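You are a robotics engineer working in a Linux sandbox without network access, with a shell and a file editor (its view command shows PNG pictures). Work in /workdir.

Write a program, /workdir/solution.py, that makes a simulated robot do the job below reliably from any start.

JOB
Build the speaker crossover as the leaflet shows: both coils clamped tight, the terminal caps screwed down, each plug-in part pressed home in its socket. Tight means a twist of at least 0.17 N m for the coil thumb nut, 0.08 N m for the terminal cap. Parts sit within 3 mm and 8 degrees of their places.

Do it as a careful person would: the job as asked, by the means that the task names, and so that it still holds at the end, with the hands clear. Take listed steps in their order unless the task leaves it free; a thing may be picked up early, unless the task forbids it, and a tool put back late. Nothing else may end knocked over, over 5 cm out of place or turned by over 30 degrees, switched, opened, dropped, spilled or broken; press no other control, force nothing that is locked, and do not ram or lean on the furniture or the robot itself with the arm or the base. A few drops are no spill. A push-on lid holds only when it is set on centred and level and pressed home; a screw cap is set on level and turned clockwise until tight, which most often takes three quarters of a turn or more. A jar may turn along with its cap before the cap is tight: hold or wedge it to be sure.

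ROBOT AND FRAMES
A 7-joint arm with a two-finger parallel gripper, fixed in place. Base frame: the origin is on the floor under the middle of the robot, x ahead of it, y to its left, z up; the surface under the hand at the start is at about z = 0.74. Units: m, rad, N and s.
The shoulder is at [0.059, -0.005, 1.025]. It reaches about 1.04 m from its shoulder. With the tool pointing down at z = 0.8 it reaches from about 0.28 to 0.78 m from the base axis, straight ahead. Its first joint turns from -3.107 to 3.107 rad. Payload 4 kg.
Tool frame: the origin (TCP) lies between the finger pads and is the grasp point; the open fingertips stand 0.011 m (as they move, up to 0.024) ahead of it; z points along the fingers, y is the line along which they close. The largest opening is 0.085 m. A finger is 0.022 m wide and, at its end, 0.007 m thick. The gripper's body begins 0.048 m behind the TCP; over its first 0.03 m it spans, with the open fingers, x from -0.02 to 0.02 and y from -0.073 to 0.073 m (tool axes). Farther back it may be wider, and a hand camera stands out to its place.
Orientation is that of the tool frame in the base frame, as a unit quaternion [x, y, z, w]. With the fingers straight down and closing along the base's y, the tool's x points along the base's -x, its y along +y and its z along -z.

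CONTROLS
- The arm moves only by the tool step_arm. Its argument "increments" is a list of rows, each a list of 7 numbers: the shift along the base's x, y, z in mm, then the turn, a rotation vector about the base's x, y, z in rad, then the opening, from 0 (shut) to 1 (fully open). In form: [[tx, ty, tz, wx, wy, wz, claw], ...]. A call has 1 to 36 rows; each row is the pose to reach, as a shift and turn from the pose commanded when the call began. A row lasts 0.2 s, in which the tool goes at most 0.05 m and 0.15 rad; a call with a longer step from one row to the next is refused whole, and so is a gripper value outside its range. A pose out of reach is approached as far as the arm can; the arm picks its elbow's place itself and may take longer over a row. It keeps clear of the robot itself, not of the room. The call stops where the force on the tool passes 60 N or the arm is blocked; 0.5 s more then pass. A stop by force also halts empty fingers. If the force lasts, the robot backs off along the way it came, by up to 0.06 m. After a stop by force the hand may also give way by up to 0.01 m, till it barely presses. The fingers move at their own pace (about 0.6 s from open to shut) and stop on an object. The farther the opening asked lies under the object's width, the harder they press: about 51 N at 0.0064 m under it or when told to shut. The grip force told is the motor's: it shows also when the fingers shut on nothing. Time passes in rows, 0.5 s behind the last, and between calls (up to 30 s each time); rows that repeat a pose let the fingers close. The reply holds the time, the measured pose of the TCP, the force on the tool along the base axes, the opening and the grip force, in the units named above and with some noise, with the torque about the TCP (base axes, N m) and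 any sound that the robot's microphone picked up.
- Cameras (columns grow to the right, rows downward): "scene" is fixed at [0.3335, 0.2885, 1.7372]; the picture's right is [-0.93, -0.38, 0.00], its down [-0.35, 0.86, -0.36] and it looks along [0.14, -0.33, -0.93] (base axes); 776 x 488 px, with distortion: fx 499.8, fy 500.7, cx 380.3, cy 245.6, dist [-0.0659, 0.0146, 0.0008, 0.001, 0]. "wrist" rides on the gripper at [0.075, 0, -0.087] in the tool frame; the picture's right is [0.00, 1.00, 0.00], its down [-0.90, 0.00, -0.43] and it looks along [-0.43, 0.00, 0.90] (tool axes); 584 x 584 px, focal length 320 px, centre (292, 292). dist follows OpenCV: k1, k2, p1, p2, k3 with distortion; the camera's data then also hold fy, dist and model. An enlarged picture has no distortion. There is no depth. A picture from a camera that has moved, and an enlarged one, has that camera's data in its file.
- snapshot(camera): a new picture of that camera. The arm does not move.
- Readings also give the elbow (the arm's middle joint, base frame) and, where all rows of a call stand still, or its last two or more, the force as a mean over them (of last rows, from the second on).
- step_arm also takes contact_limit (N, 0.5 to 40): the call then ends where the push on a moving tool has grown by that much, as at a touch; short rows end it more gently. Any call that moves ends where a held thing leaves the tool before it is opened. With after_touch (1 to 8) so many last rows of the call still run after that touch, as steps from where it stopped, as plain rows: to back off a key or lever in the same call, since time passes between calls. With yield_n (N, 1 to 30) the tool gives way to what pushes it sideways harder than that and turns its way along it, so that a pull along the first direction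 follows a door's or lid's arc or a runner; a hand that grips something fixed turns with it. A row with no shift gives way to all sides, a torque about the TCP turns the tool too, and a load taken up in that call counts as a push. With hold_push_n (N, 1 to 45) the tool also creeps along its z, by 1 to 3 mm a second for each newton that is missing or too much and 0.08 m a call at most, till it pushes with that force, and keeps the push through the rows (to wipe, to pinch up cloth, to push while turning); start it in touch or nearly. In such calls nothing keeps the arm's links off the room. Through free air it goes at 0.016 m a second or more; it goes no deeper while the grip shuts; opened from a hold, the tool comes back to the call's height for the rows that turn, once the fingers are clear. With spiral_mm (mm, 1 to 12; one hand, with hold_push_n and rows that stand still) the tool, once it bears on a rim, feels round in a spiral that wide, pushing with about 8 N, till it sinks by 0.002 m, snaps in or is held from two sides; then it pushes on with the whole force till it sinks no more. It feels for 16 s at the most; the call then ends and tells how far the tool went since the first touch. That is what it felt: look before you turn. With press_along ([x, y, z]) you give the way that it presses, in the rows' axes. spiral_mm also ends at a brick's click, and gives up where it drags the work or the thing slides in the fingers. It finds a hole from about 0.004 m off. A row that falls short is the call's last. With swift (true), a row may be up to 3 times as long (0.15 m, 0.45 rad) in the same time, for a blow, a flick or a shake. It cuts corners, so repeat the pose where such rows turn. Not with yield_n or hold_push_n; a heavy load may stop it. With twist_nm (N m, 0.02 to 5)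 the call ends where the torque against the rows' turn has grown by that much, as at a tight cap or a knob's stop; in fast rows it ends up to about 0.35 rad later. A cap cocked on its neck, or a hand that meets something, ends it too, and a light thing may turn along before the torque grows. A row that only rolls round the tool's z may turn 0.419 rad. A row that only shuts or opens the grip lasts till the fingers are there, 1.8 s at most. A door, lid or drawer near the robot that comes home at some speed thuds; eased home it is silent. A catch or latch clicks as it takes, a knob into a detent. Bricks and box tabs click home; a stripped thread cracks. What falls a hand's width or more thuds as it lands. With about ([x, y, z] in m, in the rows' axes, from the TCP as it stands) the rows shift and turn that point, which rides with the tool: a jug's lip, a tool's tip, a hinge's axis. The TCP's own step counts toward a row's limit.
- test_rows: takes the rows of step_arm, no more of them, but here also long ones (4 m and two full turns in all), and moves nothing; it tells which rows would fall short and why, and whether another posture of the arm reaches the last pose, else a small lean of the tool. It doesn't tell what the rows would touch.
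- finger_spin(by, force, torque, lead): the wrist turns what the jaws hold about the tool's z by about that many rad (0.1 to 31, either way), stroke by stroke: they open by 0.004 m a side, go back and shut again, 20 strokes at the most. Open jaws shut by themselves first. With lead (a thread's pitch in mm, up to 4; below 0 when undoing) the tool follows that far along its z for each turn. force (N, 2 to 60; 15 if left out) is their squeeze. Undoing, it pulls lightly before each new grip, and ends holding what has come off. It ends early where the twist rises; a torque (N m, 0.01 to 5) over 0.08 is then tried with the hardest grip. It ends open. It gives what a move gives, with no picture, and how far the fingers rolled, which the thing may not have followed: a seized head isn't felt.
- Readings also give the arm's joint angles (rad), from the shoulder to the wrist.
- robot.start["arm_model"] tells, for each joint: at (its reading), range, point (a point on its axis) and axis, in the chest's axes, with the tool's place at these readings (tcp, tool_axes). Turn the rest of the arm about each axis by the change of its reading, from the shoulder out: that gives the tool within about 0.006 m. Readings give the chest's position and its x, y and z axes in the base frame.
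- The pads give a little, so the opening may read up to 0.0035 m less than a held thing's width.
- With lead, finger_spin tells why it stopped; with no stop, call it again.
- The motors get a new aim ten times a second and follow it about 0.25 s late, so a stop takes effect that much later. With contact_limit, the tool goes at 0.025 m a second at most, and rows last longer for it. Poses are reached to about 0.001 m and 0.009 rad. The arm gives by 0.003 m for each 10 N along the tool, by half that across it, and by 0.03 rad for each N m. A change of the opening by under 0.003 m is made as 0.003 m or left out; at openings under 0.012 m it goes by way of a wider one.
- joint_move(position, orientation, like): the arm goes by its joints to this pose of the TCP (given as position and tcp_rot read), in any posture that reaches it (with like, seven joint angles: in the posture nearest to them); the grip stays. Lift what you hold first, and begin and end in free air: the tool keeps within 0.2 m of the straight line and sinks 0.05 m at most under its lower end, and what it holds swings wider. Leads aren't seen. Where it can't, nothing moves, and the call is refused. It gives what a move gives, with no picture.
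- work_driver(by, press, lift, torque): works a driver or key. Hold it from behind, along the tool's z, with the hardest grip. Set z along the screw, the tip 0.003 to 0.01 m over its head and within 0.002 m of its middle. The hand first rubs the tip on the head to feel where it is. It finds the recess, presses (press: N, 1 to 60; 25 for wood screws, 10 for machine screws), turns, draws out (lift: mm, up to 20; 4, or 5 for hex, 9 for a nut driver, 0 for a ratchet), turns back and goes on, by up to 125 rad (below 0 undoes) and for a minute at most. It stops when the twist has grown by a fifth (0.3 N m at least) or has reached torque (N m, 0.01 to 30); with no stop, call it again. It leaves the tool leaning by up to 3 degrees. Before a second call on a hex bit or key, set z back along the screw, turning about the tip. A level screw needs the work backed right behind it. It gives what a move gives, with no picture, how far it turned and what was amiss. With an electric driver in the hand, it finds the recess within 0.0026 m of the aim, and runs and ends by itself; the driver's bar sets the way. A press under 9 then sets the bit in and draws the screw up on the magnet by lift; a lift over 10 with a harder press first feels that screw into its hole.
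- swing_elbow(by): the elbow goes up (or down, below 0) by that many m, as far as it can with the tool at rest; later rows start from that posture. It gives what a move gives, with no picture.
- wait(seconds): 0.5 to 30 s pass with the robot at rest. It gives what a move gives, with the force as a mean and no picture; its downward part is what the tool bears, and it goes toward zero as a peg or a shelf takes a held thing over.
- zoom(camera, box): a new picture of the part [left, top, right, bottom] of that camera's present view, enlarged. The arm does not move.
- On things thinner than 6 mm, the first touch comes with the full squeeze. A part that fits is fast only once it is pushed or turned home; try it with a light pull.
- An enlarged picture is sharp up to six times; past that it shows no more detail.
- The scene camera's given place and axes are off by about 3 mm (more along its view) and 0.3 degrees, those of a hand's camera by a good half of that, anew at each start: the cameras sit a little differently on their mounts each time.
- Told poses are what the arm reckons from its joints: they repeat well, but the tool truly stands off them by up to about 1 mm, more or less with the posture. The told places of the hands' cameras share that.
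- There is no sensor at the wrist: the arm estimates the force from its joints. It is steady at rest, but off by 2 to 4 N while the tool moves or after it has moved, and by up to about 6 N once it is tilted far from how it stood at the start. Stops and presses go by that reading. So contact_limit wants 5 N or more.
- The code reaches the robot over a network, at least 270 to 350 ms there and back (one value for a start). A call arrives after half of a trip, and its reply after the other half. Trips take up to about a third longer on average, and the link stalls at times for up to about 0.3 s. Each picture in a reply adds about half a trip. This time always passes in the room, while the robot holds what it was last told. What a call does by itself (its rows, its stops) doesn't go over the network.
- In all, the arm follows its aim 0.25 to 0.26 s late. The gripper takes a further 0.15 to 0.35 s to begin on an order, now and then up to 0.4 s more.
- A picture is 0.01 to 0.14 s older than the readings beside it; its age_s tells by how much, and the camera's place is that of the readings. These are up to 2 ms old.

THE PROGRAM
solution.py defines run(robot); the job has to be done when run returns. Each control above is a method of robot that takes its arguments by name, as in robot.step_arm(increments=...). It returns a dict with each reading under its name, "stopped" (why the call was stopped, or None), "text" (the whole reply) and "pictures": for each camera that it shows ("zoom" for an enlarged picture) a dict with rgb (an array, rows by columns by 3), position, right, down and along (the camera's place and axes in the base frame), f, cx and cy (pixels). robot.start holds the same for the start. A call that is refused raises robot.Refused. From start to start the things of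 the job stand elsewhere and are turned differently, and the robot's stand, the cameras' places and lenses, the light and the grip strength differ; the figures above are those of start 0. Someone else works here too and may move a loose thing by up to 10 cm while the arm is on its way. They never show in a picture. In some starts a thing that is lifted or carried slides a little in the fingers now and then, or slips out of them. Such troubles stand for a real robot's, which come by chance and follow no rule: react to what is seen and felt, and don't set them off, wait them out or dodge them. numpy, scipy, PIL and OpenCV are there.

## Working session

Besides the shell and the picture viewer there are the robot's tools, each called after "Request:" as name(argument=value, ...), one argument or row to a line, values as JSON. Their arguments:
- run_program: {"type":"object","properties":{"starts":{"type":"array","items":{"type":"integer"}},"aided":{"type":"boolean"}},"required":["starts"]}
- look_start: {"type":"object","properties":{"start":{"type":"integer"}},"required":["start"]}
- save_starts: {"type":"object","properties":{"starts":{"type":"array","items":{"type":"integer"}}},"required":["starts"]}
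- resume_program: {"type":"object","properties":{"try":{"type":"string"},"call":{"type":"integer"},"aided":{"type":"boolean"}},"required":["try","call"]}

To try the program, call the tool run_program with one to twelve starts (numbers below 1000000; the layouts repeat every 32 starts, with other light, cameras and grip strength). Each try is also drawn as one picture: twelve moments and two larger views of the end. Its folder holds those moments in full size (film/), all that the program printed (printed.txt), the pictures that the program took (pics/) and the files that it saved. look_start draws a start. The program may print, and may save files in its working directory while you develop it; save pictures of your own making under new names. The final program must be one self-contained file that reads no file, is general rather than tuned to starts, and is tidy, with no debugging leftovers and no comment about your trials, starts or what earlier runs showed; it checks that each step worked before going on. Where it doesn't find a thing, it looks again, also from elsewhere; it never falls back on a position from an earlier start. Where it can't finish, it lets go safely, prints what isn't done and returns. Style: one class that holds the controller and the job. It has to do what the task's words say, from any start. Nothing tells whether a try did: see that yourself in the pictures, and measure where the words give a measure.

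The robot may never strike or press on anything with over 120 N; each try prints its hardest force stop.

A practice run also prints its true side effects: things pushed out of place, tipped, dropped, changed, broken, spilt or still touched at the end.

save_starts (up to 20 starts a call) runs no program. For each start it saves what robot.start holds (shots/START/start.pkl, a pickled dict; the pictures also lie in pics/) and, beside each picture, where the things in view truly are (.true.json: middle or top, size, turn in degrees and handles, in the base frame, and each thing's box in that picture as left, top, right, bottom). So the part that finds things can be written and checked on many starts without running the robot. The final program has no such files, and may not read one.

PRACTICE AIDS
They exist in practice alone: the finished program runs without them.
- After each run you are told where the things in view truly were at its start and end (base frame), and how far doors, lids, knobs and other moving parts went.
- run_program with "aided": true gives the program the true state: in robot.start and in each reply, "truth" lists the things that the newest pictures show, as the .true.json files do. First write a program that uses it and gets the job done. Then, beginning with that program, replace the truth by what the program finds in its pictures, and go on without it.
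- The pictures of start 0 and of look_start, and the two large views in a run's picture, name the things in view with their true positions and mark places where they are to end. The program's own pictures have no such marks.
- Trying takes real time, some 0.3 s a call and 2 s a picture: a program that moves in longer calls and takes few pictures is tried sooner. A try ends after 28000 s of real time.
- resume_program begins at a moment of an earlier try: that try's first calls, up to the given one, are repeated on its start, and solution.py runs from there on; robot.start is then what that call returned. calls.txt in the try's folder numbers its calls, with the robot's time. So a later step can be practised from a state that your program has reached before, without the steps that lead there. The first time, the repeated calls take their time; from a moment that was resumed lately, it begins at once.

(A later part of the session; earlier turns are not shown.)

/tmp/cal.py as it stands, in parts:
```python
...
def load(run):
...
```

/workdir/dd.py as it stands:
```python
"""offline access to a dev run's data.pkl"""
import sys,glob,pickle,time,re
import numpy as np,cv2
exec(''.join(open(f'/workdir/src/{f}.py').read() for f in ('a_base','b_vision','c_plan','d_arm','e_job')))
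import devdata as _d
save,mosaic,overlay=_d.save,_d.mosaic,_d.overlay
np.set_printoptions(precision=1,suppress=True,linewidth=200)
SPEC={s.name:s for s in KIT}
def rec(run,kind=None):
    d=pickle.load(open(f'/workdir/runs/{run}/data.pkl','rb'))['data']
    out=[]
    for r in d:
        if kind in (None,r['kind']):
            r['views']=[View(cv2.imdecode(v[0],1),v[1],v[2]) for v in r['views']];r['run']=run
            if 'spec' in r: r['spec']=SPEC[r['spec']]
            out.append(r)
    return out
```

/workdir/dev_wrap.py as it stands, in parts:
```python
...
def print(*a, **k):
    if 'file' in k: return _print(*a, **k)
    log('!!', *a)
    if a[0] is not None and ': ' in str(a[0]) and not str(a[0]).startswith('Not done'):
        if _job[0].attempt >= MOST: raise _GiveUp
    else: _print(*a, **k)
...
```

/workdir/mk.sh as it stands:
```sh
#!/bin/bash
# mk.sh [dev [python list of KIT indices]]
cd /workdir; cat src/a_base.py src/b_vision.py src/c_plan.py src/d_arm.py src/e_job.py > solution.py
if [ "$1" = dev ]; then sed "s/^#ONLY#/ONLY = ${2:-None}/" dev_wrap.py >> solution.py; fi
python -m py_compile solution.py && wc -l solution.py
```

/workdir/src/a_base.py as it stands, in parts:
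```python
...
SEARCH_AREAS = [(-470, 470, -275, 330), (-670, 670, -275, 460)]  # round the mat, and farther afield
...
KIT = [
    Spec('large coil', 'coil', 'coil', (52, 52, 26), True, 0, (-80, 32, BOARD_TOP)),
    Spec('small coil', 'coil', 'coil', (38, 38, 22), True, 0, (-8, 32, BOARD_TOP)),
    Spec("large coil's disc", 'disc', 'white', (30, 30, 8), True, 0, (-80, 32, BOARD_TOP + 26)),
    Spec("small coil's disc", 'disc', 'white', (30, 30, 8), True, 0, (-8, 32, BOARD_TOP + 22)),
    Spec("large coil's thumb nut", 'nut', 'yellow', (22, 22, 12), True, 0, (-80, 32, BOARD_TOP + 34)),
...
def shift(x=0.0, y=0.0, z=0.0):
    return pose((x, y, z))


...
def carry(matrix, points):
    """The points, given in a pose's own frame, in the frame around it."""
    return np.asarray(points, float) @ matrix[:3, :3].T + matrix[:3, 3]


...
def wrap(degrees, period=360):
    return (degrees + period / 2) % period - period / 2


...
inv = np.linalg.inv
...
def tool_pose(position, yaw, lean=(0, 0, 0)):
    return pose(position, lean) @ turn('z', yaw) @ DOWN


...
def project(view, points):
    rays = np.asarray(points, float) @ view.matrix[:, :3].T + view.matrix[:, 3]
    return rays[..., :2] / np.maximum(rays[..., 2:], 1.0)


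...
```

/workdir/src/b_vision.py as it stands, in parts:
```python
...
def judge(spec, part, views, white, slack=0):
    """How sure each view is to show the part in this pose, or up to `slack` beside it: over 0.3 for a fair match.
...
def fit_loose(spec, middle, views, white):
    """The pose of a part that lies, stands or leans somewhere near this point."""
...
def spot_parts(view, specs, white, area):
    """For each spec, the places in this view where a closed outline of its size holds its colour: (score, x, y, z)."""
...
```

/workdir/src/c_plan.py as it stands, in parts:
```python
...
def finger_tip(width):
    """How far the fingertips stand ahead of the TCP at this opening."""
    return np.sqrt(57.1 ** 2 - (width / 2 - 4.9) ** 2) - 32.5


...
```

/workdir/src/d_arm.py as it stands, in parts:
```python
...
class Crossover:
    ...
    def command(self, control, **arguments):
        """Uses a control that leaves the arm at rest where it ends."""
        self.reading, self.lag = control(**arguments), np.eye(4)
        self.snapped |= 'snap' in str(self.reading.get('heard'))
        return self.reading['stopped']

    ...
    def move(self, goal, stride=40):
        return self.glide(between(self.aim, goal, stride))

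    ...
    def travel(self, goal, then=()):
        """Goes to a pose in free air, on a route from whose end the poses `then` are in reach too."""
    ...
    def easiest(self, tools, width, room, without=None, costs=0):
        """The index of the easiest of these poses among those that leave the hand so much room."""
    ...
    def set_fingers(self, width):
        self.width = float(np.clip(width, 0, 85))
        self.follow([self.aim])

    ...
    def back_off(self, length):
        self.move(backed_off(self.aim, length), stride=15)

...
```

Request:
run_program(
  starts=[128,134,142,139],
  aided=true,
)

```text
start 128: the program ran to its end; ended at 331 s after 195 calls; force stops 0; side effects: none; picture: runs/038_start128/film.png
truly, at the start (base frame, m): large copper coil middle [0.635, 0.247, 0.762], turned 157.0 degrees; coil clamp disc middle [0.572, 0.323, 0.753], turned 9.0 degrees; small copper coil middle [0.701, 0.129, 0.757], turned 11.0 degrees; coil clamp disc middle [0.365, 0.123, 0.753], turned -20.0 degrees; coil thumb nut middle [0.422, 0.158, 0.755], turned 3.0 degrees; coil thumb nut middle [0.432, 0.276, 0.755], turned 4.0 degrees; terminal cap middle [0.395, -0.113, 0.758], turned -135.0 degrees; terminal cap middle [0.543, 0.217, 0.758], turned 73.0 degrees; bass capacitor middle [0.703, -0.096, 0.753], turned -16.0 degrees; midrange capacitor middle [0.66, -0.217, 0.749], turned 9.0 degrees; film capacitor middle [0.604, -0.188, 0.756], turned -99.0 degrees; cement resistor middle [0.389, -0.367, 0.745], turned -118.0 degrees; cement resistor middle [0.316, -0.161, 0.754], turned 3.0 degrees; speaker relay middle [0.338, -0.28, 0.758], turned -121.0 degrees; speaker fuse middle [0.483, -0.324, 0.754], turned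 65.0 degrees; grey job board middle [0.5, 0.0, 0.749], turned -98.0 degrees
truly, at the end (base frame, m): large copper coil middle [0.635, 0.247, 0.762], turned 157.0 degrees; coil clamp disc middle [0.572, 0.323, 0.753], turned 9.0 degrees; small copper coil middle [0.701, 0.129, 0.757], turned 11.0 degrees; coil clamp disc middle [0.365, 0.123, 0.753], turned -20.0 degrees; coil thumb nut middle [0.422, 0.158, 0.755], turned 3.0 degrees; coil thumb nut middle [0.432, 0.276, 0.755], turned 4.0 degrees; terminal cap middle [0.395, -0.113, 0.758], turned -135.0 degrees; terminal cap middle [0.543, 0.217, 0.758], turned 73.0 degrees; bass capacitor middle [0.703, -0.096, 0.753], turned -16.0 degrees; midrange capacitor middle [0.66, -0.217, 0.749], turned 9.0 degrees; film capacitor middle [0.604, -0.188, 0.756], turned -99.0 degrees; cement resistor middle [0.389, -0.367, 0.745], turned -118.0 degrees; cement resistor middle [0.316, -0.161, 0.754], turned 3.0 degrees; speaker relay middle [0.338, -0.28, 0.758], turned -121.0 degrees; speaker fuse middle [0.483, -0.324, 0.754], turned 65.0 degrees; polishing cloth middle [0.66, 0.522, 0.754], its own corners [[0.64, 0.641, 0.741], [0.67, 0.553, 0.741], [0.775, 0.407, 0.741], [0.581, 0.485, 0.741]], 35% lying open
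175.7 24 15 15 []
295.8 24 15 15 []

start 134: the program ran to its end; ended at 340 s after 195 calls; force stops 0; side effects: none; picture: runs/038_start134/film.png
truly, at the start (base frame, m): large copper coil middle [0.478, 0.586, 0.762], turned 91.0 degrees; coil clamp disc middle [0.451, 0.656, 0.744], turned -118.0 degrees; small copper coil middle [0.526, 0.506, 0.76], turned -150.0 degrees; coil clamp disc middle [0.301, 0.58, 0.753], turned 170.0 degrees; coil thumb nut middle [0.343, 0.178, 0.755], turned -61.0 degrees; coil thumb nut middle [0.368, 0.592, 0.755], turned -119.0 degrees; terminal cap middle [0.336, 0.248, 0.758], turned -93.0 degrees; terminal cap middle [0.266, 0.478, 0.758], turned -114.0 degrees; bass capacitor middle [0.605, 0.057, 0.762], turned -141.0 degrees; midrange capacitor middle [0.64, 0.132, 0.758], turned 100.0 degrees; film capacitor middle [0.544, -0.017, 0.756], turned -170.0 degrees; cement resistor middle [0.385, -0.077, 0.754], turned 77.0 degrees; cement resistor middle [0.381, 0.14, 0.754], turned -78.0 degrees; speaker relay middle [0.284, 0.155, 0.754], turned -33.0 degrees; speaker fuse middle [0.53, -0.1, 0.745], turned -117.0 degrees
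truly, at the end (base frame, m): large copper coil middle [0.478, 0.586, 0.762], turned 91.0 degrees; coil clamp disc middle [0.451, 0.656, 0.744], turned -118.0 degrees; small copper coil middle [0.526, 0.506, 0.76], turned -150.0 degrees; coil thumb nut middle [0.343, 0.178, 0.755], turned -61.0 degrees; terminal cap middle [0.336, 0.248, 0.758], turned -93.0 degrees; bass capacitor middle [0.605, 0.057, 0.762], turned -141.0 degrees; midrange capacitor middle [0.64, 0.132, 0.758], turned 100.0 degrees; film capacitor middle [0.544, -0.017, 0.756], turned -170.0 degrees; cement resistor middle [0.385, -0.077, 0.754], turned 77.0 degrees; cement resistor middle [0.381, 0.14, 0.754], turned -78.0 degrees; speaker relay middle [0.284, 0.155, 0.754], turned -33.0 degrees; speaker fuse middle [0.53, -0.1, 0.745], turned -117.0 degrees; polishing cloth middle [0.39, 0.814, 0.754], its own corners [[0.327, 0.918, 0.741], [0.388, 0.846, 0.741], [0.54, 0.75, 0.741], [0.33, 0.751, 0.741]], 35% lying open; crossover leaflet middle [0.766, 0.372, 0.873], turned -86.0 degrees
184.6 24 15 15 []
304.5 24 15 15 []

start 142: the program ran to its end; ended at 329 s after 189 calls; force stops 0; side effects: none; picture: runs/038_start142/film.png
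truly, at the start (base frame, m): large copper coil middle [0.827, 0.382, 0.76], turned 148.0 degrees; coil clamp disc middle [0.511, 0.372, 0.753], turned -93.0 degrees; small copper coil middle [0.762, 0.31, 0.76], turned -8.0 degrees; coil clamp disc middle [0.528, 0.225, 0.753], turned 6.0 degrees; coil thumb nut middle [0.607, 0.362, 0.755], turned 14.0 degrees; coil thumb nut middle [0.587, 0.437, 0.755], turned 128.0 degrees; terminal cap middle [0.543, 0.041, 0.758], turned -36.0 degrees; terminal cap middle [0.452, 0.105, 0.749], turned -36.0 degrees; bass capacitor middle [0.882, -0.25, 0.753], turned -40.0 degrees; midrange capacitor middle [0.738, -0.11, 0.758], turned -40.0 degrees; film capacitor middle [0.659, -0.17, 0.756], turned 168.0 degrees; cement resistor middle [0.525, -0.253, 0.748], turned -7.0 degrees; cement resistor middle [0.578, -0.153, 0.754], turned 164.0 degrees; speaker relay middle [0.522, -0.034, 0.755], turned 17.0 degrees; speaker fuse middle [0.497, -0.154, 0.754], turned -59.0 degrees; green signal lead middle [0.759, -0.361, 0.742]
truly, at the end (base frame, m): large copper coil middle [0.827, 0.382, 0.76], turned 148.0 degrees; coil clamp disc middle [0.511, 0.372, 0.753], turned -93.0 degrees; small copper coil middle [0.762, 0.31, 0.76], turned -8.0 degrees; coil clamp disc middle [0.528, 0.225, 0.753], turned 6.0 degrees; coil thumb nut middle [0.607, 0.362, 0.755], turned 14.0 degrees; coil thumb nut middle [0.587, 0.437, 0.755], turned 128.0 degrees; terminal cap middle [0.543, 0.041, 0.758], turned -36.0 degrees; bass capacitor middle [0.882, -0.25, 0.753], turned -40.0 degrees; midrange capacitor middle [0.738, -0.11, 0.758], turned -40.0 degrees; film capacitor middle [0.659, -0.17, 0.756], turned 168.0 degrees; cement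 resistor middle [0.525, -0.253, 0.748], turned -7.0 degrees; cement resistor middle [0.578, -0.153, 0.754], turned 164.0 degrees; speaker relay middle [0.522, -0.034, 0.755], turned 17.0 degrees; speaker fuse middle [0.497, -0.154, 0.754], turned -59.0 degrees; crossover leaflet middle [0.989, 0.149, 0.873], turned -96.0 degrees; crossover board middle [0.692, 0.1, 0.777], turned -92.0 degrees
177.2 23 15 14 ['white resistor']
294.2 23 15 15 []

start 139: the program ran to its end; ended at 332 s after 195 calls; force stops 0; side effects: none; picture: runs/038_start139/film.png
truly, at the start (base frame, m): large copper coil middle [0.6, 0.45, 0.76], turned 39.0 degrees; coil clamp disc middle [0.284, 0.15, 0.749], turned 145.0 degrees; small copper coil middle [0.462, 0.436, 0.76], turned -108.0 degrees; coil clamp disc middle [0.517, 0.511, 0.752], turned -142.0 degrees; coil thumb nut middle [0.413, 0.498, 0.75], turned 120.0 degrees; coil thumb nut middle [0.362, 0.242, 0.755], turned -110.0 degrees; terminal cap middle [0.244, 0.336, 0.749], turned -81.0 degrees; terminal cap middle [0.291, 0.246, 0.758], turned -123.0 degrees; bass capacitor middle [0.71, 0.096, 0.752], turned -178.0 degrees; midrange capacitor middle [0.659, 0.01, 0.758], turned 44.0 degrees; film capacitor middle [0.685, -0.132, 0.756], turned -164.0 degrees; cement resistor middle [0.398, 0.197, 0.754], turned -167.0 degrees; cement resistor middle [0.45, -0.04, 0.754], turned -105.0 degrees; speaker relay middle [0.536, -0.231, 0.746], turned 174.0 degrees; speaker fuse middle [0.639, -0.213, 0.745], turned -81.0 degrees; crossover board middle [0.524, 0.154, 0.777], turned -80.0 degrees
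truly, at the end (base frame, m): large copper coil middle [0.6, 0.45, 0.76], turned 39.0 degrees; coil clamp disc middle [0.284, 0.15, 0.749], turned 145.0 degrees; small copper coil middle [0.462, 0.436, 0.76], turned -108.0 degrees; coil clamp disc middle [0.517, 0.511, 0.752], turned -142.0 degrees; coil thumb nut middle [0.413, 0.498, 0.75], turned 120.0 degrees; coil thumb nut middle [0.362, 0.242, 0.755], turned -110.0 degrees; terminal cap middle [0.244, 0.336, 0.749], turned -81.0 degrees; bass capacitor middle [0.71, 0.096, 0.752], turned -178.0 degrees; midrange capacitor middle [0.659, 0.01, 0.758], turned 44.0 degrees; film capacitor middle [0.685, -0.132, 0.756], turned -164.0 degrees; cement resistor middle [0.398, 0.197, 0.754], turned -167.0 degrees; cement resistor middle [0.45, -0.04, 0.754], turned -105.0 degrees; speaker relay middle [0.536, -0.231, 0.746], turned 174.0 degrees; speaker fuse middle [0.639, -0.213, 0.745], turned -81.0 degrees; polishing cloth middle [0.464, 0.691, 0.754], its own corners [[0.409, 0.799, 0.741], [0.464, 0.723, 0.741], [0.609, 0.616, 0.741], [0.4, 0.632, 0.741]], 35% lying open
177.7 24 15 15 []
297.1 24 15 15 []
```

```bash
cd /workdir && ./mk.sh; grep found runs/038_start142/log.txt; cat /tmp/mc2.txt; cat > /tmp/lo.py <<'E'
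import sys; sys.path.insert(0,"/workdir")
from dd import *
ims=[]
R=rec('038_start142','survey')
for r in R[:2]:
  for n in ('white resistor','grey resistor'):
    T=R[0]['parts'][n];p=T[:3,3]
    near=sorted([v for v in r['views'] if np.abs(project(v,p)-292).max()<266],key=lambda v:np.linalg.norm(v.eye-p))[:3]
    print(n,len(near),[[round(float(s[0]),2) for s in spot_parts(v,[SPEC[n]],r['white'],SEARCH_AREAS[1])[0] if np.hypot(*(s[1:3]-p[:2]))<15] for v in near],[f'{x:.2f}' for x in judge(SPEC[n],fit_loose(SPEC[n],p,near,r['white']),near,r['white'])])
    for v in (near*3)[:3]:
        c=project(v,p);ims.append(cv2.resize(cv2.getRectSubPix(v.rgb,(100,100),tuple(map(float,c))),(200,200)))
m=np.vstack([np.hstack(ims[i:i+6]) for i in range(0,len(ims),6)])
cv2.imwrite('pics/a.png',m[...,::-1])
E
OMP_NUM_THREADS=1 python /tmp/lo.py
```

```text
1676 solution.py
  66.6   found 0[-287 122] 1[-212 61] 2[-118 -169] 3[-264 -192] 4[-258 -96] 5[-332 -119] 6[65 -146] 7[5 -239] 10[146 -162] 11[265 -188] 12[267 -20] 13[206 57] 14[339 207] 9[253 -103] 8[365 -152] missing []
 177.2   found 0[-287 123] 1[-212 61] 2[-264 -192] 3[-118 -169] 4[-332 -119] 5[-258 -96] 6[65 -147] 10[146 -163] 11[265 -188] 12[267 -21] 13[206 57] 14[339 207] 9[254 -103] 8[365 -152] missing ['black terminal cap']
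 294.2   found 0[-287 122] 1[-212 61] 2[-118 -168] 3[-264 -192] 4[-258 -96] 5[-332 -119] 6[65 -147] 7[5 -240] 10[145 -162] 11[265 -188] 12[268 -21] 13[206 57] 14[339 207] 9[254 -103] 8[364 -152] missing []
start113 midrange capacitor [-371.9  161.9    8.7] [0.9 0.4 0. ] leaf 52 r 906
done 400
white resistor 1 [[1.01]] ['0.66']
grey resistor 2 [[0.8], [0.81]] ['0.57', '0.32']
white resistor 1 [[1.02]] ['0.78']
grey resistor 3 [[0.86], [0.29], [0.71]] ['0.45', '0.30', '0.36']
```

View /workdir/pics/a.png

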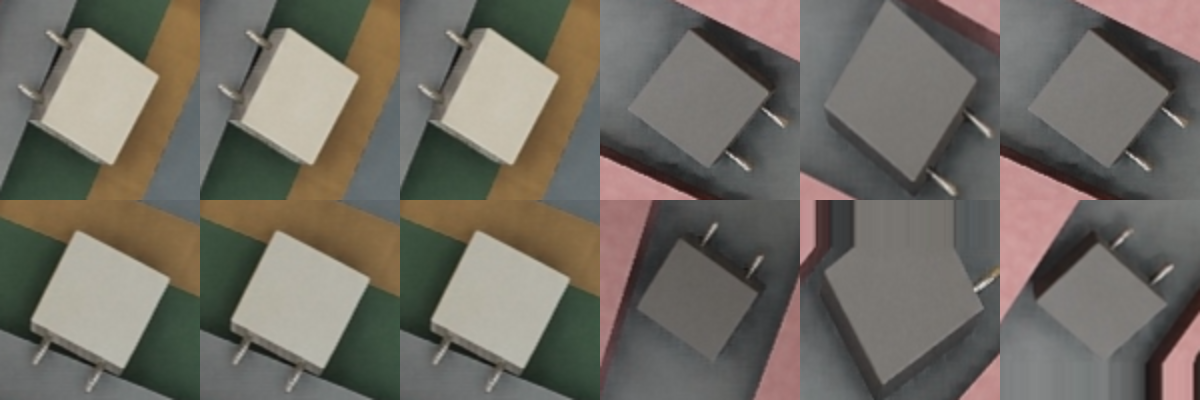

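```bash
cd /workdir && ls runs/036_start108; grep finger runs/036_start108/log.txt | cut -c1-230 | head -12; cat > /tmp/ti.py <<'E'
import sys; sys.path.insert(0,"/workdir")
from dd import *
END={108:(100,170,177,-137),111:(61,-38,142,123),113:(164,168,-165,-61),115:(-136,151,122,109),97:(-126,27,42,100),99:(153,-125,160,39),104:(-156,-157,-35,-153),114:(-154,27,97,-175),117:(153,-56,-22,-96)}
for s,e in END.items():
    d=[r for r in pickle.load(open(f'runs/036_start{s}/data.pkl','rb'))['data'] if r['kind']=='held']
    o=[]
    for sp,a in zip(KIT[4:8],e):
        t=[r for r in d if r['spec']==sp.name][-1]['truth']
        k=[x for x in t if x.startswith(('turn','yaw'))][0]
        o.append(round(wrap(a-t[k])))
    print(s,o)
print(t)
E
OMP_NUM_THREADS=1 python /tmp/ti.py
```

```text
calls.txt
data.pkl
film
film.png
log.txt
pics
printed.txt
solution.py
 452.5    #214 finger 20 20 0.27 1 [-79.5 32.5 87.4] F[2 1 1] w32.3 g0  {'fingers rolled': 17.977, 'strokes': 6}
 523.6    #215 finger 20 20 0.27 1 [-79.8 32.2 85.9] F[1 -0 0] w32.3 g0  {'fingers rolled': 15.882, 'strokes': 6}
 560.3    #216 finger 20 20 0.27 1 [-79.9 32.1 85.4] F[-0 0 0] w32.3 g0 the twist at the wrist rose to the torque asked for {'fingers rolled': 3.822, 'strokes': 4}
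 671.9    #244 finger 20 20 0.27 1 [-7.7 32.7 82.8] F[1 -0 2] w32.3 g0  {'fingers rolled': 15.533, 'strokes': 6}
 742.9    #245 finger 20 20 0.27 1 [-8.0 32.9 81.3] F[-2 0 -1] w32.3 g0  {'fingers rolled': 15.708, 'strokes': 6}
 791.0    #246 finger 20 20 0.27 1 [-7.9 31.7 80.5] F[0 -2 2] w32.3 g0 the twist at the wrist rose to the torque asked for {'fingers rolled': 6.493, 'strokes': 5}
 900.8    #274 finger 20 20 0.17 1 [52.6 42.6 59.0] F[-1 0 1] w26.5 g0  {'fingers rolled': 14.835, 'strokes': 6}
 937.5    #275 finger 20 20 0.17 1 [52.5 42.2 58.2] F[-0 -2 -0] w27.5 g0 the twist at the wrist rose to the torque asked for {'fingers rolled': 3.822, 'strokes': 4}
1048.0    #303 finger 20 20 0.17 1 [98.6 42.0 58.3] F[-0 -0 2] w27.5 g0  {'fingers rolled': 15.533, 'strokes': 6}
1083.3    #304 finger 20 20 0.17 1 [98.5 41.8 58.1] F[0 -2 1] w27.5 g0 the twist at the wrist rose to the torque asked for {'fingers rolled': 3.159, 'strokes': 4}
108 [-11, -15, 2, 0]
111 [-8, -11, 3, 0]
113 [-7, -4, 0, 1]
115 [-8, -6, 4, 4]
97 [-5, -7, 2, 1]
99 [-12, -8, 2, 1]
104 [-11, -12, 0, 1]
114 [-14, -13, 4, 1]
117 [-12, -11, 2, 1]
{'name': 'terminal cap', 'centre': [0.618, 0.075, 0.801], 'size': [0.018, 0.018, 0.018], 'yaw': -97.0, 'tilt': 0, 'foot_top_z': [0.792, 0.81], 'P': array([98.4, 42.8, 61. ])}
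```

```bash
cd /workdir && cat mkprobe.py; grep -n "install white" runs/036_start108/log.txt
```

```text
"""mkprobe.py body.py RUN... : solution.py = src + frames of these runs + body (probe(job))"""
import sys,pickle,numpy as np
src=''.join(open(f'src/{f}.py').read() for f in ('a_base','b_vision','c_plan','d_arm','e_job'))
st=[]
for run in sys.argv[2:]:
    d=pickle.load(open(f'runs/{run}/data.pkl','rb'));n=int(run.split('start')[1])
    f=pickle.load(open(f'shots/{n}/start.pkl','rb'))['chest position']
    st.append((list(map(float,f)),d['frame'].tolist(),d['err'].tolist(),d['data'][0]['white'].tolist()))
open('solution.py','w').write(src+f'''
STATES={st!r}
def _f(v,n=1): return '['+' '.join(f'{{x:.{{n}}f}}' for x in np.ravel(v))+']'
'''+open(sys.argv[1]).read()+'''
def run(robot):
    if 'wrist' not in robot.start.get('pictures',{}): robot.start['pictures']=robot.snapshot(camera='wrist')['pictures']
    j=Crossover(robot)
    s=min(STATES,key=lambda s:np.linalg.norm(np.subtract(s[0],robot.start['chest position'])))
    j.frame,j.camera_error,j.white=np.array(s[1]),np.array(s[2]),np.array(s[3],np.float32)
    probe(j)
''')
print([s[0] for s in st])
130:1094.4 #309 install white resistor
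```

```bash
cd /workdir && sed -i "s/shots\/{n}\//shots\/{n%32}\//" mkprobe.py && cat > /tmp/body.py <<'E'
def probe(j):
    j.mounted = KIT[:8]; j.width = 0.
    def yaw(spec):
        r = j.robot.snapshot(camera='wrist')
        t = min((t for t in r['truth'] if 'nut' in t['name'] or 'terminal cap' in t['name']), key=lambda t: np.linalg.norm(carry(inv(j.frame), np.array(t['centre']) * 1000)[:2] - spec.place[:2]))
        return t['yaw']
    for spec, way in zip(KIT[4:8], (-1, 1, -1, 1)):
        j.width = spec.size[0] + 10.
        tools = [tool_pose(np.add(spec.place, (0, 0, spec.size[2] - 7.5 + finger_tip(spec.size[0]))), y) for y in range(0, 360, 30)]
        tool = tools[j.easiest(tools, j.width, 1, without=spec)]
        j.travel(shift(z=25) @ tool); j.move(tool, stride=4); j.set_fingers(spec.size[0] - 12)
        def tz(): return np.mean([j.robot.wait(seconds=.5)['wrist_torque'][2] for _ in range(2)])
        out = [f'{tz():.2f}@{yaw(spec):.0f}']
        for k in range(16):
            j.robot.step_arm(increments=[[0, 0, 0, 0, 0, way * np.radians(.5 if k < 8 else 1.5), j.width / 85]] * 2)
            t = tz(); out.append(f'{t:.2f}' + (f'@{yaw(spec):.0f}' if k % 2 else ''))
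            if abs(t - float(out[0].split('@')[0])) > .6: break
        print(spec.name, 'CW' if way < 0 else 'CCW', *out)
        j.command(j.robot.wait, seconds=.5); j.set_fingers(spec.size[0] + 10); print('  open', tz()); j.back_off(35)
E
python mkprobe.py /tmp/body.py 036_start108
```

```text
[[0.0001, -0.0001, 1.025]]
```

Request:
resume_program(
  try="036_start108",
  call=309,
  aided=true,
)

```text
start 108: the program ran to its end; ended at 1424 s after 273 calls; force stops 0; side effects: none; picture: runs/039_start108/film.png
truly, at the start (base frame, m): large copper coil middle [0.498, 0.547, 0.762], turned 94.0 degrees; coil clamp disc middle [0.284, 0.45, 0.753], turned -19.0 degrees; small copper coil middle [0.571, 0.476, 0.76], turned -171.0 degrees; coil clamp disc middle [0.45, 0.61, 0.753], turned -138.0 degrees; coil thumb nut middle [0.283, 0.258, 0.746], turned 130.0 degrees; coil thumb nut middle [0.374, 0.281, 0.755], turned -176.0 degrees; terminal cap middle [0.37, 0.553, 0.758], turned -142.0 degrees; terminal cap middle [0.324, 0.182, 0.758], turned -134.0 degrees; bass capacitor middle [0.637, 0.124, 0.761], turned 27.0 degrees; midrange capacitor middle [0.679, 0.005, 0.758], turned 11.0 degrees; film capacitor middle [0.639, 0.057, 0.756], turned -76.0 degrees; cement resistor middle [0.382, 0.388, 0.754], turned 9.0 degrees; cement resistor middle [0.395, 0.115, 0.754], turned -142.0 degrees; speaker relay middle [0.606, -0.087, 0.746], turned 162.0 degrees; speaker fuse middle [0.391, 0.153, 0.754], turned -161.0 degrees; grey job board middle [0.474, 0.28, 0.749], turned -78.0 degrees
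truly, at the end (base frame, m): large copper coil middle [0.542, 0.377, 0.774], turned 94.0 degrees; coil clamp disc middle [0.557, 0.306, 0.787], turned -49.0 degrees; small copper coil middle [0.557, 0.306, 0.772], turned 171.0 degrees; coil clamp disc middle [0.542, 0.376, 0.791], turned -152.0 degrees; coil thumb nut middle [0.542, 0.377, 0.801], turned 98.0 degrees; coil thumb nut middle [0.557, 0.306, 0.797], turned -173.0 degrees; terminal cap middle [0.579, 0.25, 0.778], turned 175.0 degrees; terminal cap middle [0.589, 0.205, 0.778], turned -122.0 degrees; bass capacitor middle [0.638, 0.125, 0.762], turned 49.0 degrees; midrange capacitor middle [0.679, 0.006, 0.758], turned 59.0 degrees; film capacitor middle [0.639, 0.057, 0.756], turned -76.0 degrees; cement resistor middle [0.382, 0.388, 0.754], turned 9.0 degrees; cement resistor middle [0.395, 0.115, 0.754], turned -142.0 degrees; speaker relay middle [0.606, -0.087, 0.746], turned 162.0 degrees; speaker fuse middle [0.391, 0.152, 0.754], turned -161.0 degrees; crossover board middle [0.527, 0.292, 0.777], turned -78.0 degrees
large coil's thumb nut CW 0.22@100 0.16 0.21@100 0.27 0.26@99 0.30 0.23@99 0.25 0.27@98 0.22 0.25@98 0.18 0.21@98 -0.03 0.18@98 0.09 0.03@98
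  open 0.125
small coil's thumb nut CCW -0.08@170 -0.10 0.10@170 0.05 0.01@172 0.04 0.17@173 0.15 -0.03@174 0.12 0.03@177 0.06 0.03@-180 0.09 0.01@-177 0.08 0.12@-173
  open 0.135
red terminal cap CW -0.03@177 0.12 0.15@176 0.16 0.17@175 0.17 0.21@175 0.17 0.25@175 0.11 0.26@175 0.07 0.05@175 0.04 0.10@175 0.28 0.27@175
  open 0.04
black terminal cap CCW 0.20@-137 0.05 0.06@-137 0.06 0.04@-136 0.04 0.04@-135 0.04 0.18@-134 0.03 0.05@-131 0.03 -0.02@-128 -0.01 0.04@-125 0.01 -0.01@-122
  open 0.06
```

```bash
cd /workdir && cat > /tmp/body.py <<'E'
def probe(j):
    j.mounted = KIT[:8]; j.width = 0.
    def yaw(spec):
        r = j.robot.snapshot(camera='wrist')
        t = min((t for t in r['truth'] if 'nut' in t['name'] or 'terminal cap' in t['name']), key=lambda t: np.linalg.norm(carry(inv(j.frame), np.array(t['centre']) * 1000)[:2] - spec.place[:2]))
        return t['yaw']
    for spec in KIT[4:8]:
        j.width = spec.size[0] + 10.
        tools = [tool_pose(np.add(spec.place, (0, 0, spec.size[2] - 7.5 + finger_tip(spec.size[0]))), y) for y in range(0, 360, 30)]
        tool = tools[j.easiest(tools, j.width, 1, without=spec)]
        j.travel(shift(z=25) @ tool); j.move(tool, stride=4)
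        y0 = yaw(spec); out = []
        j.command(j.robot.finger_spin, by=-1.5, force=30, lead=-1); out.append(f'undone {wrap(yaw(spec) - y0):.0f}')
        for t in (.05, .08, .12, .17, .22, .27, .35, .45, .6):
            s = j.command(j.robot.finger_spin, by=4, force=20, torque=t, lead=1); r = j.reading
            out.append(f"\n  {t}: {wrap(yaw(spec) - y0):.0f} rolled {r['fingers rolled']:.2f}/{r['strokes']} {str(s)[-42:]} {r.get('heard', '')}")
            if 'crack' in str(r.get('heard')): break
        print(spec.name, *out)
        j.width = j.reading['width'] * 1000; j.back_off(35)
E
python mkprobe.py /tmp/body.py 036_start108
```

```text
[[0.0001, -0.0001, 1.025]]
```

Request:
resume_program(
  try="036_start108",
  call=309,
  aided=true,
)

```text
start 108: the program ran to its end; ended at 1792 s after 101 calls; force stops 0; side effects: none; picture: runs/040_start108/film.png
truly, at the start (base frame, m): large copper coil middle [0.498, 0.547, 0.762], turned 94.0 degrees; coil clamp disc middle [0.284, 0.45, 0.753], turned -19.0 degrees; small copper coil middle [0.571, 0.476, 0.76], turned -171.0 degrees; coil clamp disc middle [0.45, 0.61, 0.753], turned -138.0 degrees; coil thumb nut middle [0.283, 0.258, 0.746], turned 130.0 degrees; coil thumb nut middle [0.374, 0.281, 0.755], turned -176.0 degrees; terminal cap middle [0.37, 0.553, 0.758], turned -142.0 degrees; terminal cap middle [0.324, 0.182, 0.758], turned -134.0 degrees; bass capacitor middle [0.637, 0.124, 0.761], turned 27.0 degrees; midrange capacitor middle [0.679, 0.005, 0.758], turned 11.0 degrees; film capacitor middle [0.639, 0.057, 0.756], turned -76.0 degrees; cement resistor middle [0.382, 0.388, 0.754], turned 9.0 degrees; cement resistor middle [0.395, 0.115,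 0.754], turned -142.0 degrees; speaker relay middle [0.606, -0.087, 0.746], turned 162.0 degrees; speaker fuse middle [0.391, 0.153, 0.754], turned -161.0 degrees; grey job board middle [0.474, 0.28, 0.749], turned -78.0 degrees
truly, at the end (base frame, m): large copper coil middle [0.542, 0.376, 0.774], turned 94.0 degrees; coil clamp disc middle [0.557, 0.306, 0.787], turned -49.0 degrees; small copper coil middle [0.557, 0.305, 0.772], turned 171.0 degrees; coil clamp disc middle [0.542, 0.376, 0.791], turned -152.0 degrees; coil thumb nut middle [0.542, 0.376, 0.801], turned 86.0 degrees; coil thumb nut middle [0.557, 0.306, 0.797], turned 164.0 degrees; terminal cap middle [0.579, 0.249, 0.778], turned 175.0 degrees; terminal cap middle [0.589, 0.204, 0.778], turned -138.0 degrees; bass capacitor middle [0.638, 0.125, 0.762], turned 49.0 degrees; midrange capacitor middle [0.679, 0.006, 0.758], turned 59.0 degrees; film capacitor middle [0.639, 0.057, 0.756], turned -76.0 degrees; cement resistor middle [0.382, 0.388, 0.754], turned 9.0 degrees; cement resistor middle [0.395, 0.114, 0.754], turned -142.0 degrees; speaker relay middle [0.606, -0.087, 0.746], turned 162.0 degrees; speaker fuse middle [0.391, 0.152, 0.754], turned -161.0 degrees; crossover board middle [0.528, 0.291, 0.777], turned -78.0 degrees
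large coil's thumb nut undone 73 
  0.05: 22 rolled 0.72/2  at the wrist rose to the torque asked for  
  0.08: 17 rolled 0.04/2  at the wrist rose to the torque asked for  
  0.12: 16 rolled 0.04/2  at the wrist rose to the torque asked for  
  0.17: 10 rolled 0.04/2  at the wrist rose to the torque asked for  
  0.22: -5 rolled 0.19/2  at the wrist rose to the torque asked for  
  0.27: -7 rolled 0.02/2  at the wrist rose to the torque asked for  
  0.35: -10 rolled 4.00/3 None  
  0.45: -12 rolled 4.00/3 None  
  0.6: -15 rolled 4.00/3 None 
small coil's thumb nut undone 75 
  0.05: 34 rolled 0.56/2  at the wrist rose to the torque asked for  
  0.08: 26 rolled 0.04/2  at the wrist rose to the torque asked for  
  0.12: 16 rolled 0.04/2  at the wrist rose to the torque asked for  
  0.17: 8 rolled 0.00/2  at the wrist rose to the torque asked for  
  0.22: 5 rolled 0.02/2  at the wrist rose to the torque asked for  
  0.27: 3 rolled 0.04/2  at the wrist rose to the torque asked for  
  0.35: 1 rolled 0.02/2  at the wrist rose to the torque asked for  
  0.45: -3 rolled 4.00/3 None  
  0.6: -6 rolled 4.00/4 None 
red terminal cap undone 86 
  0.05: 16 rolled 1.17/3  at the wrist rose to the torque asked for  
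  0.08: 15 rolled 0.04/2  at the wrist rose to the torque asked for  
  0.12: 7 rolled 0.04/2  at the wrist rose to the torque asked for  
  0.17: 0 rolled 0.04/2  at the wrist rose to the torque asked for  
  0.22: -1 rolled 0.04/2  at the wrist rose to the torque asked for  
  0.27: 1 rolled 0.04/2  at the wrist rose to the torque asked for  
  0.35: -2 rolled 0.31/2  at the wrist rose to the torque asked for  
  0.45: -2 rolled 4.00/3 None  
  0.6: -2 rolled 4.00/3 None 
black terminal cap undone 87 
  0.05: 18 rolled 1.06/3  at the wrist rose to the torque asked for  
  0.08: 14 rolled 0.04/2  at the wrist rose to the torque asked for  
  0.12: 6 rolled 0.04/2  at the wrist rose to the torque asked for  
  0.17: 1 rolled 0.04/2  at the wrist rose to the torque asked for  
  0.22: 1 rolled 0.04/2  at the wrist rose to the torque asked for  
  0.27: 0 rolled 0.04/2  at the wrist rose to the torque asked for  
  0.35: 0 rolled 0.35/2  at the wrist rose to the torque asked for  
  0.45: 0 rolled 1.97/5 rd, or the strokes slip, at about 0.42 N m  
  0.6: 0 rolled 2.44/5 rd, or the strokes slip, at about 0.48 N m
```

```bash
cd /workdir && ./mk.sh && wc solution.py && python3 -c "import ast;ast.parse(open('solution.py').read())" && cat mk.sh && grep -n "open(\|pickle\|truth\|print(" solution.py
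```

```text
1676 solution.py
 1676 11186 86518 solution.py
#!/bin/bash
# mk.sh [dev [python list of KIT indices]]
cd /workdir; cat src/a_base.py src/b_vision.py src/c_plan.py src/d_arm.py src/e_job.py > solution.py
if [ "$1" = dev ]; then sed "s/^#ONLY#/ONLY = ${2:-None}/" dev_wrap.py >> solution.py; fi
python -m py_compile solution.py && wc -l solution.py
1640:                print(f'{spec.name}: {trouble}')
1669:            print(f'Stopped: {trouble}')
1672:        print('Not done: ' + ', '.join(spec.name for spec in left) if left else 'The crossover is built.')
```

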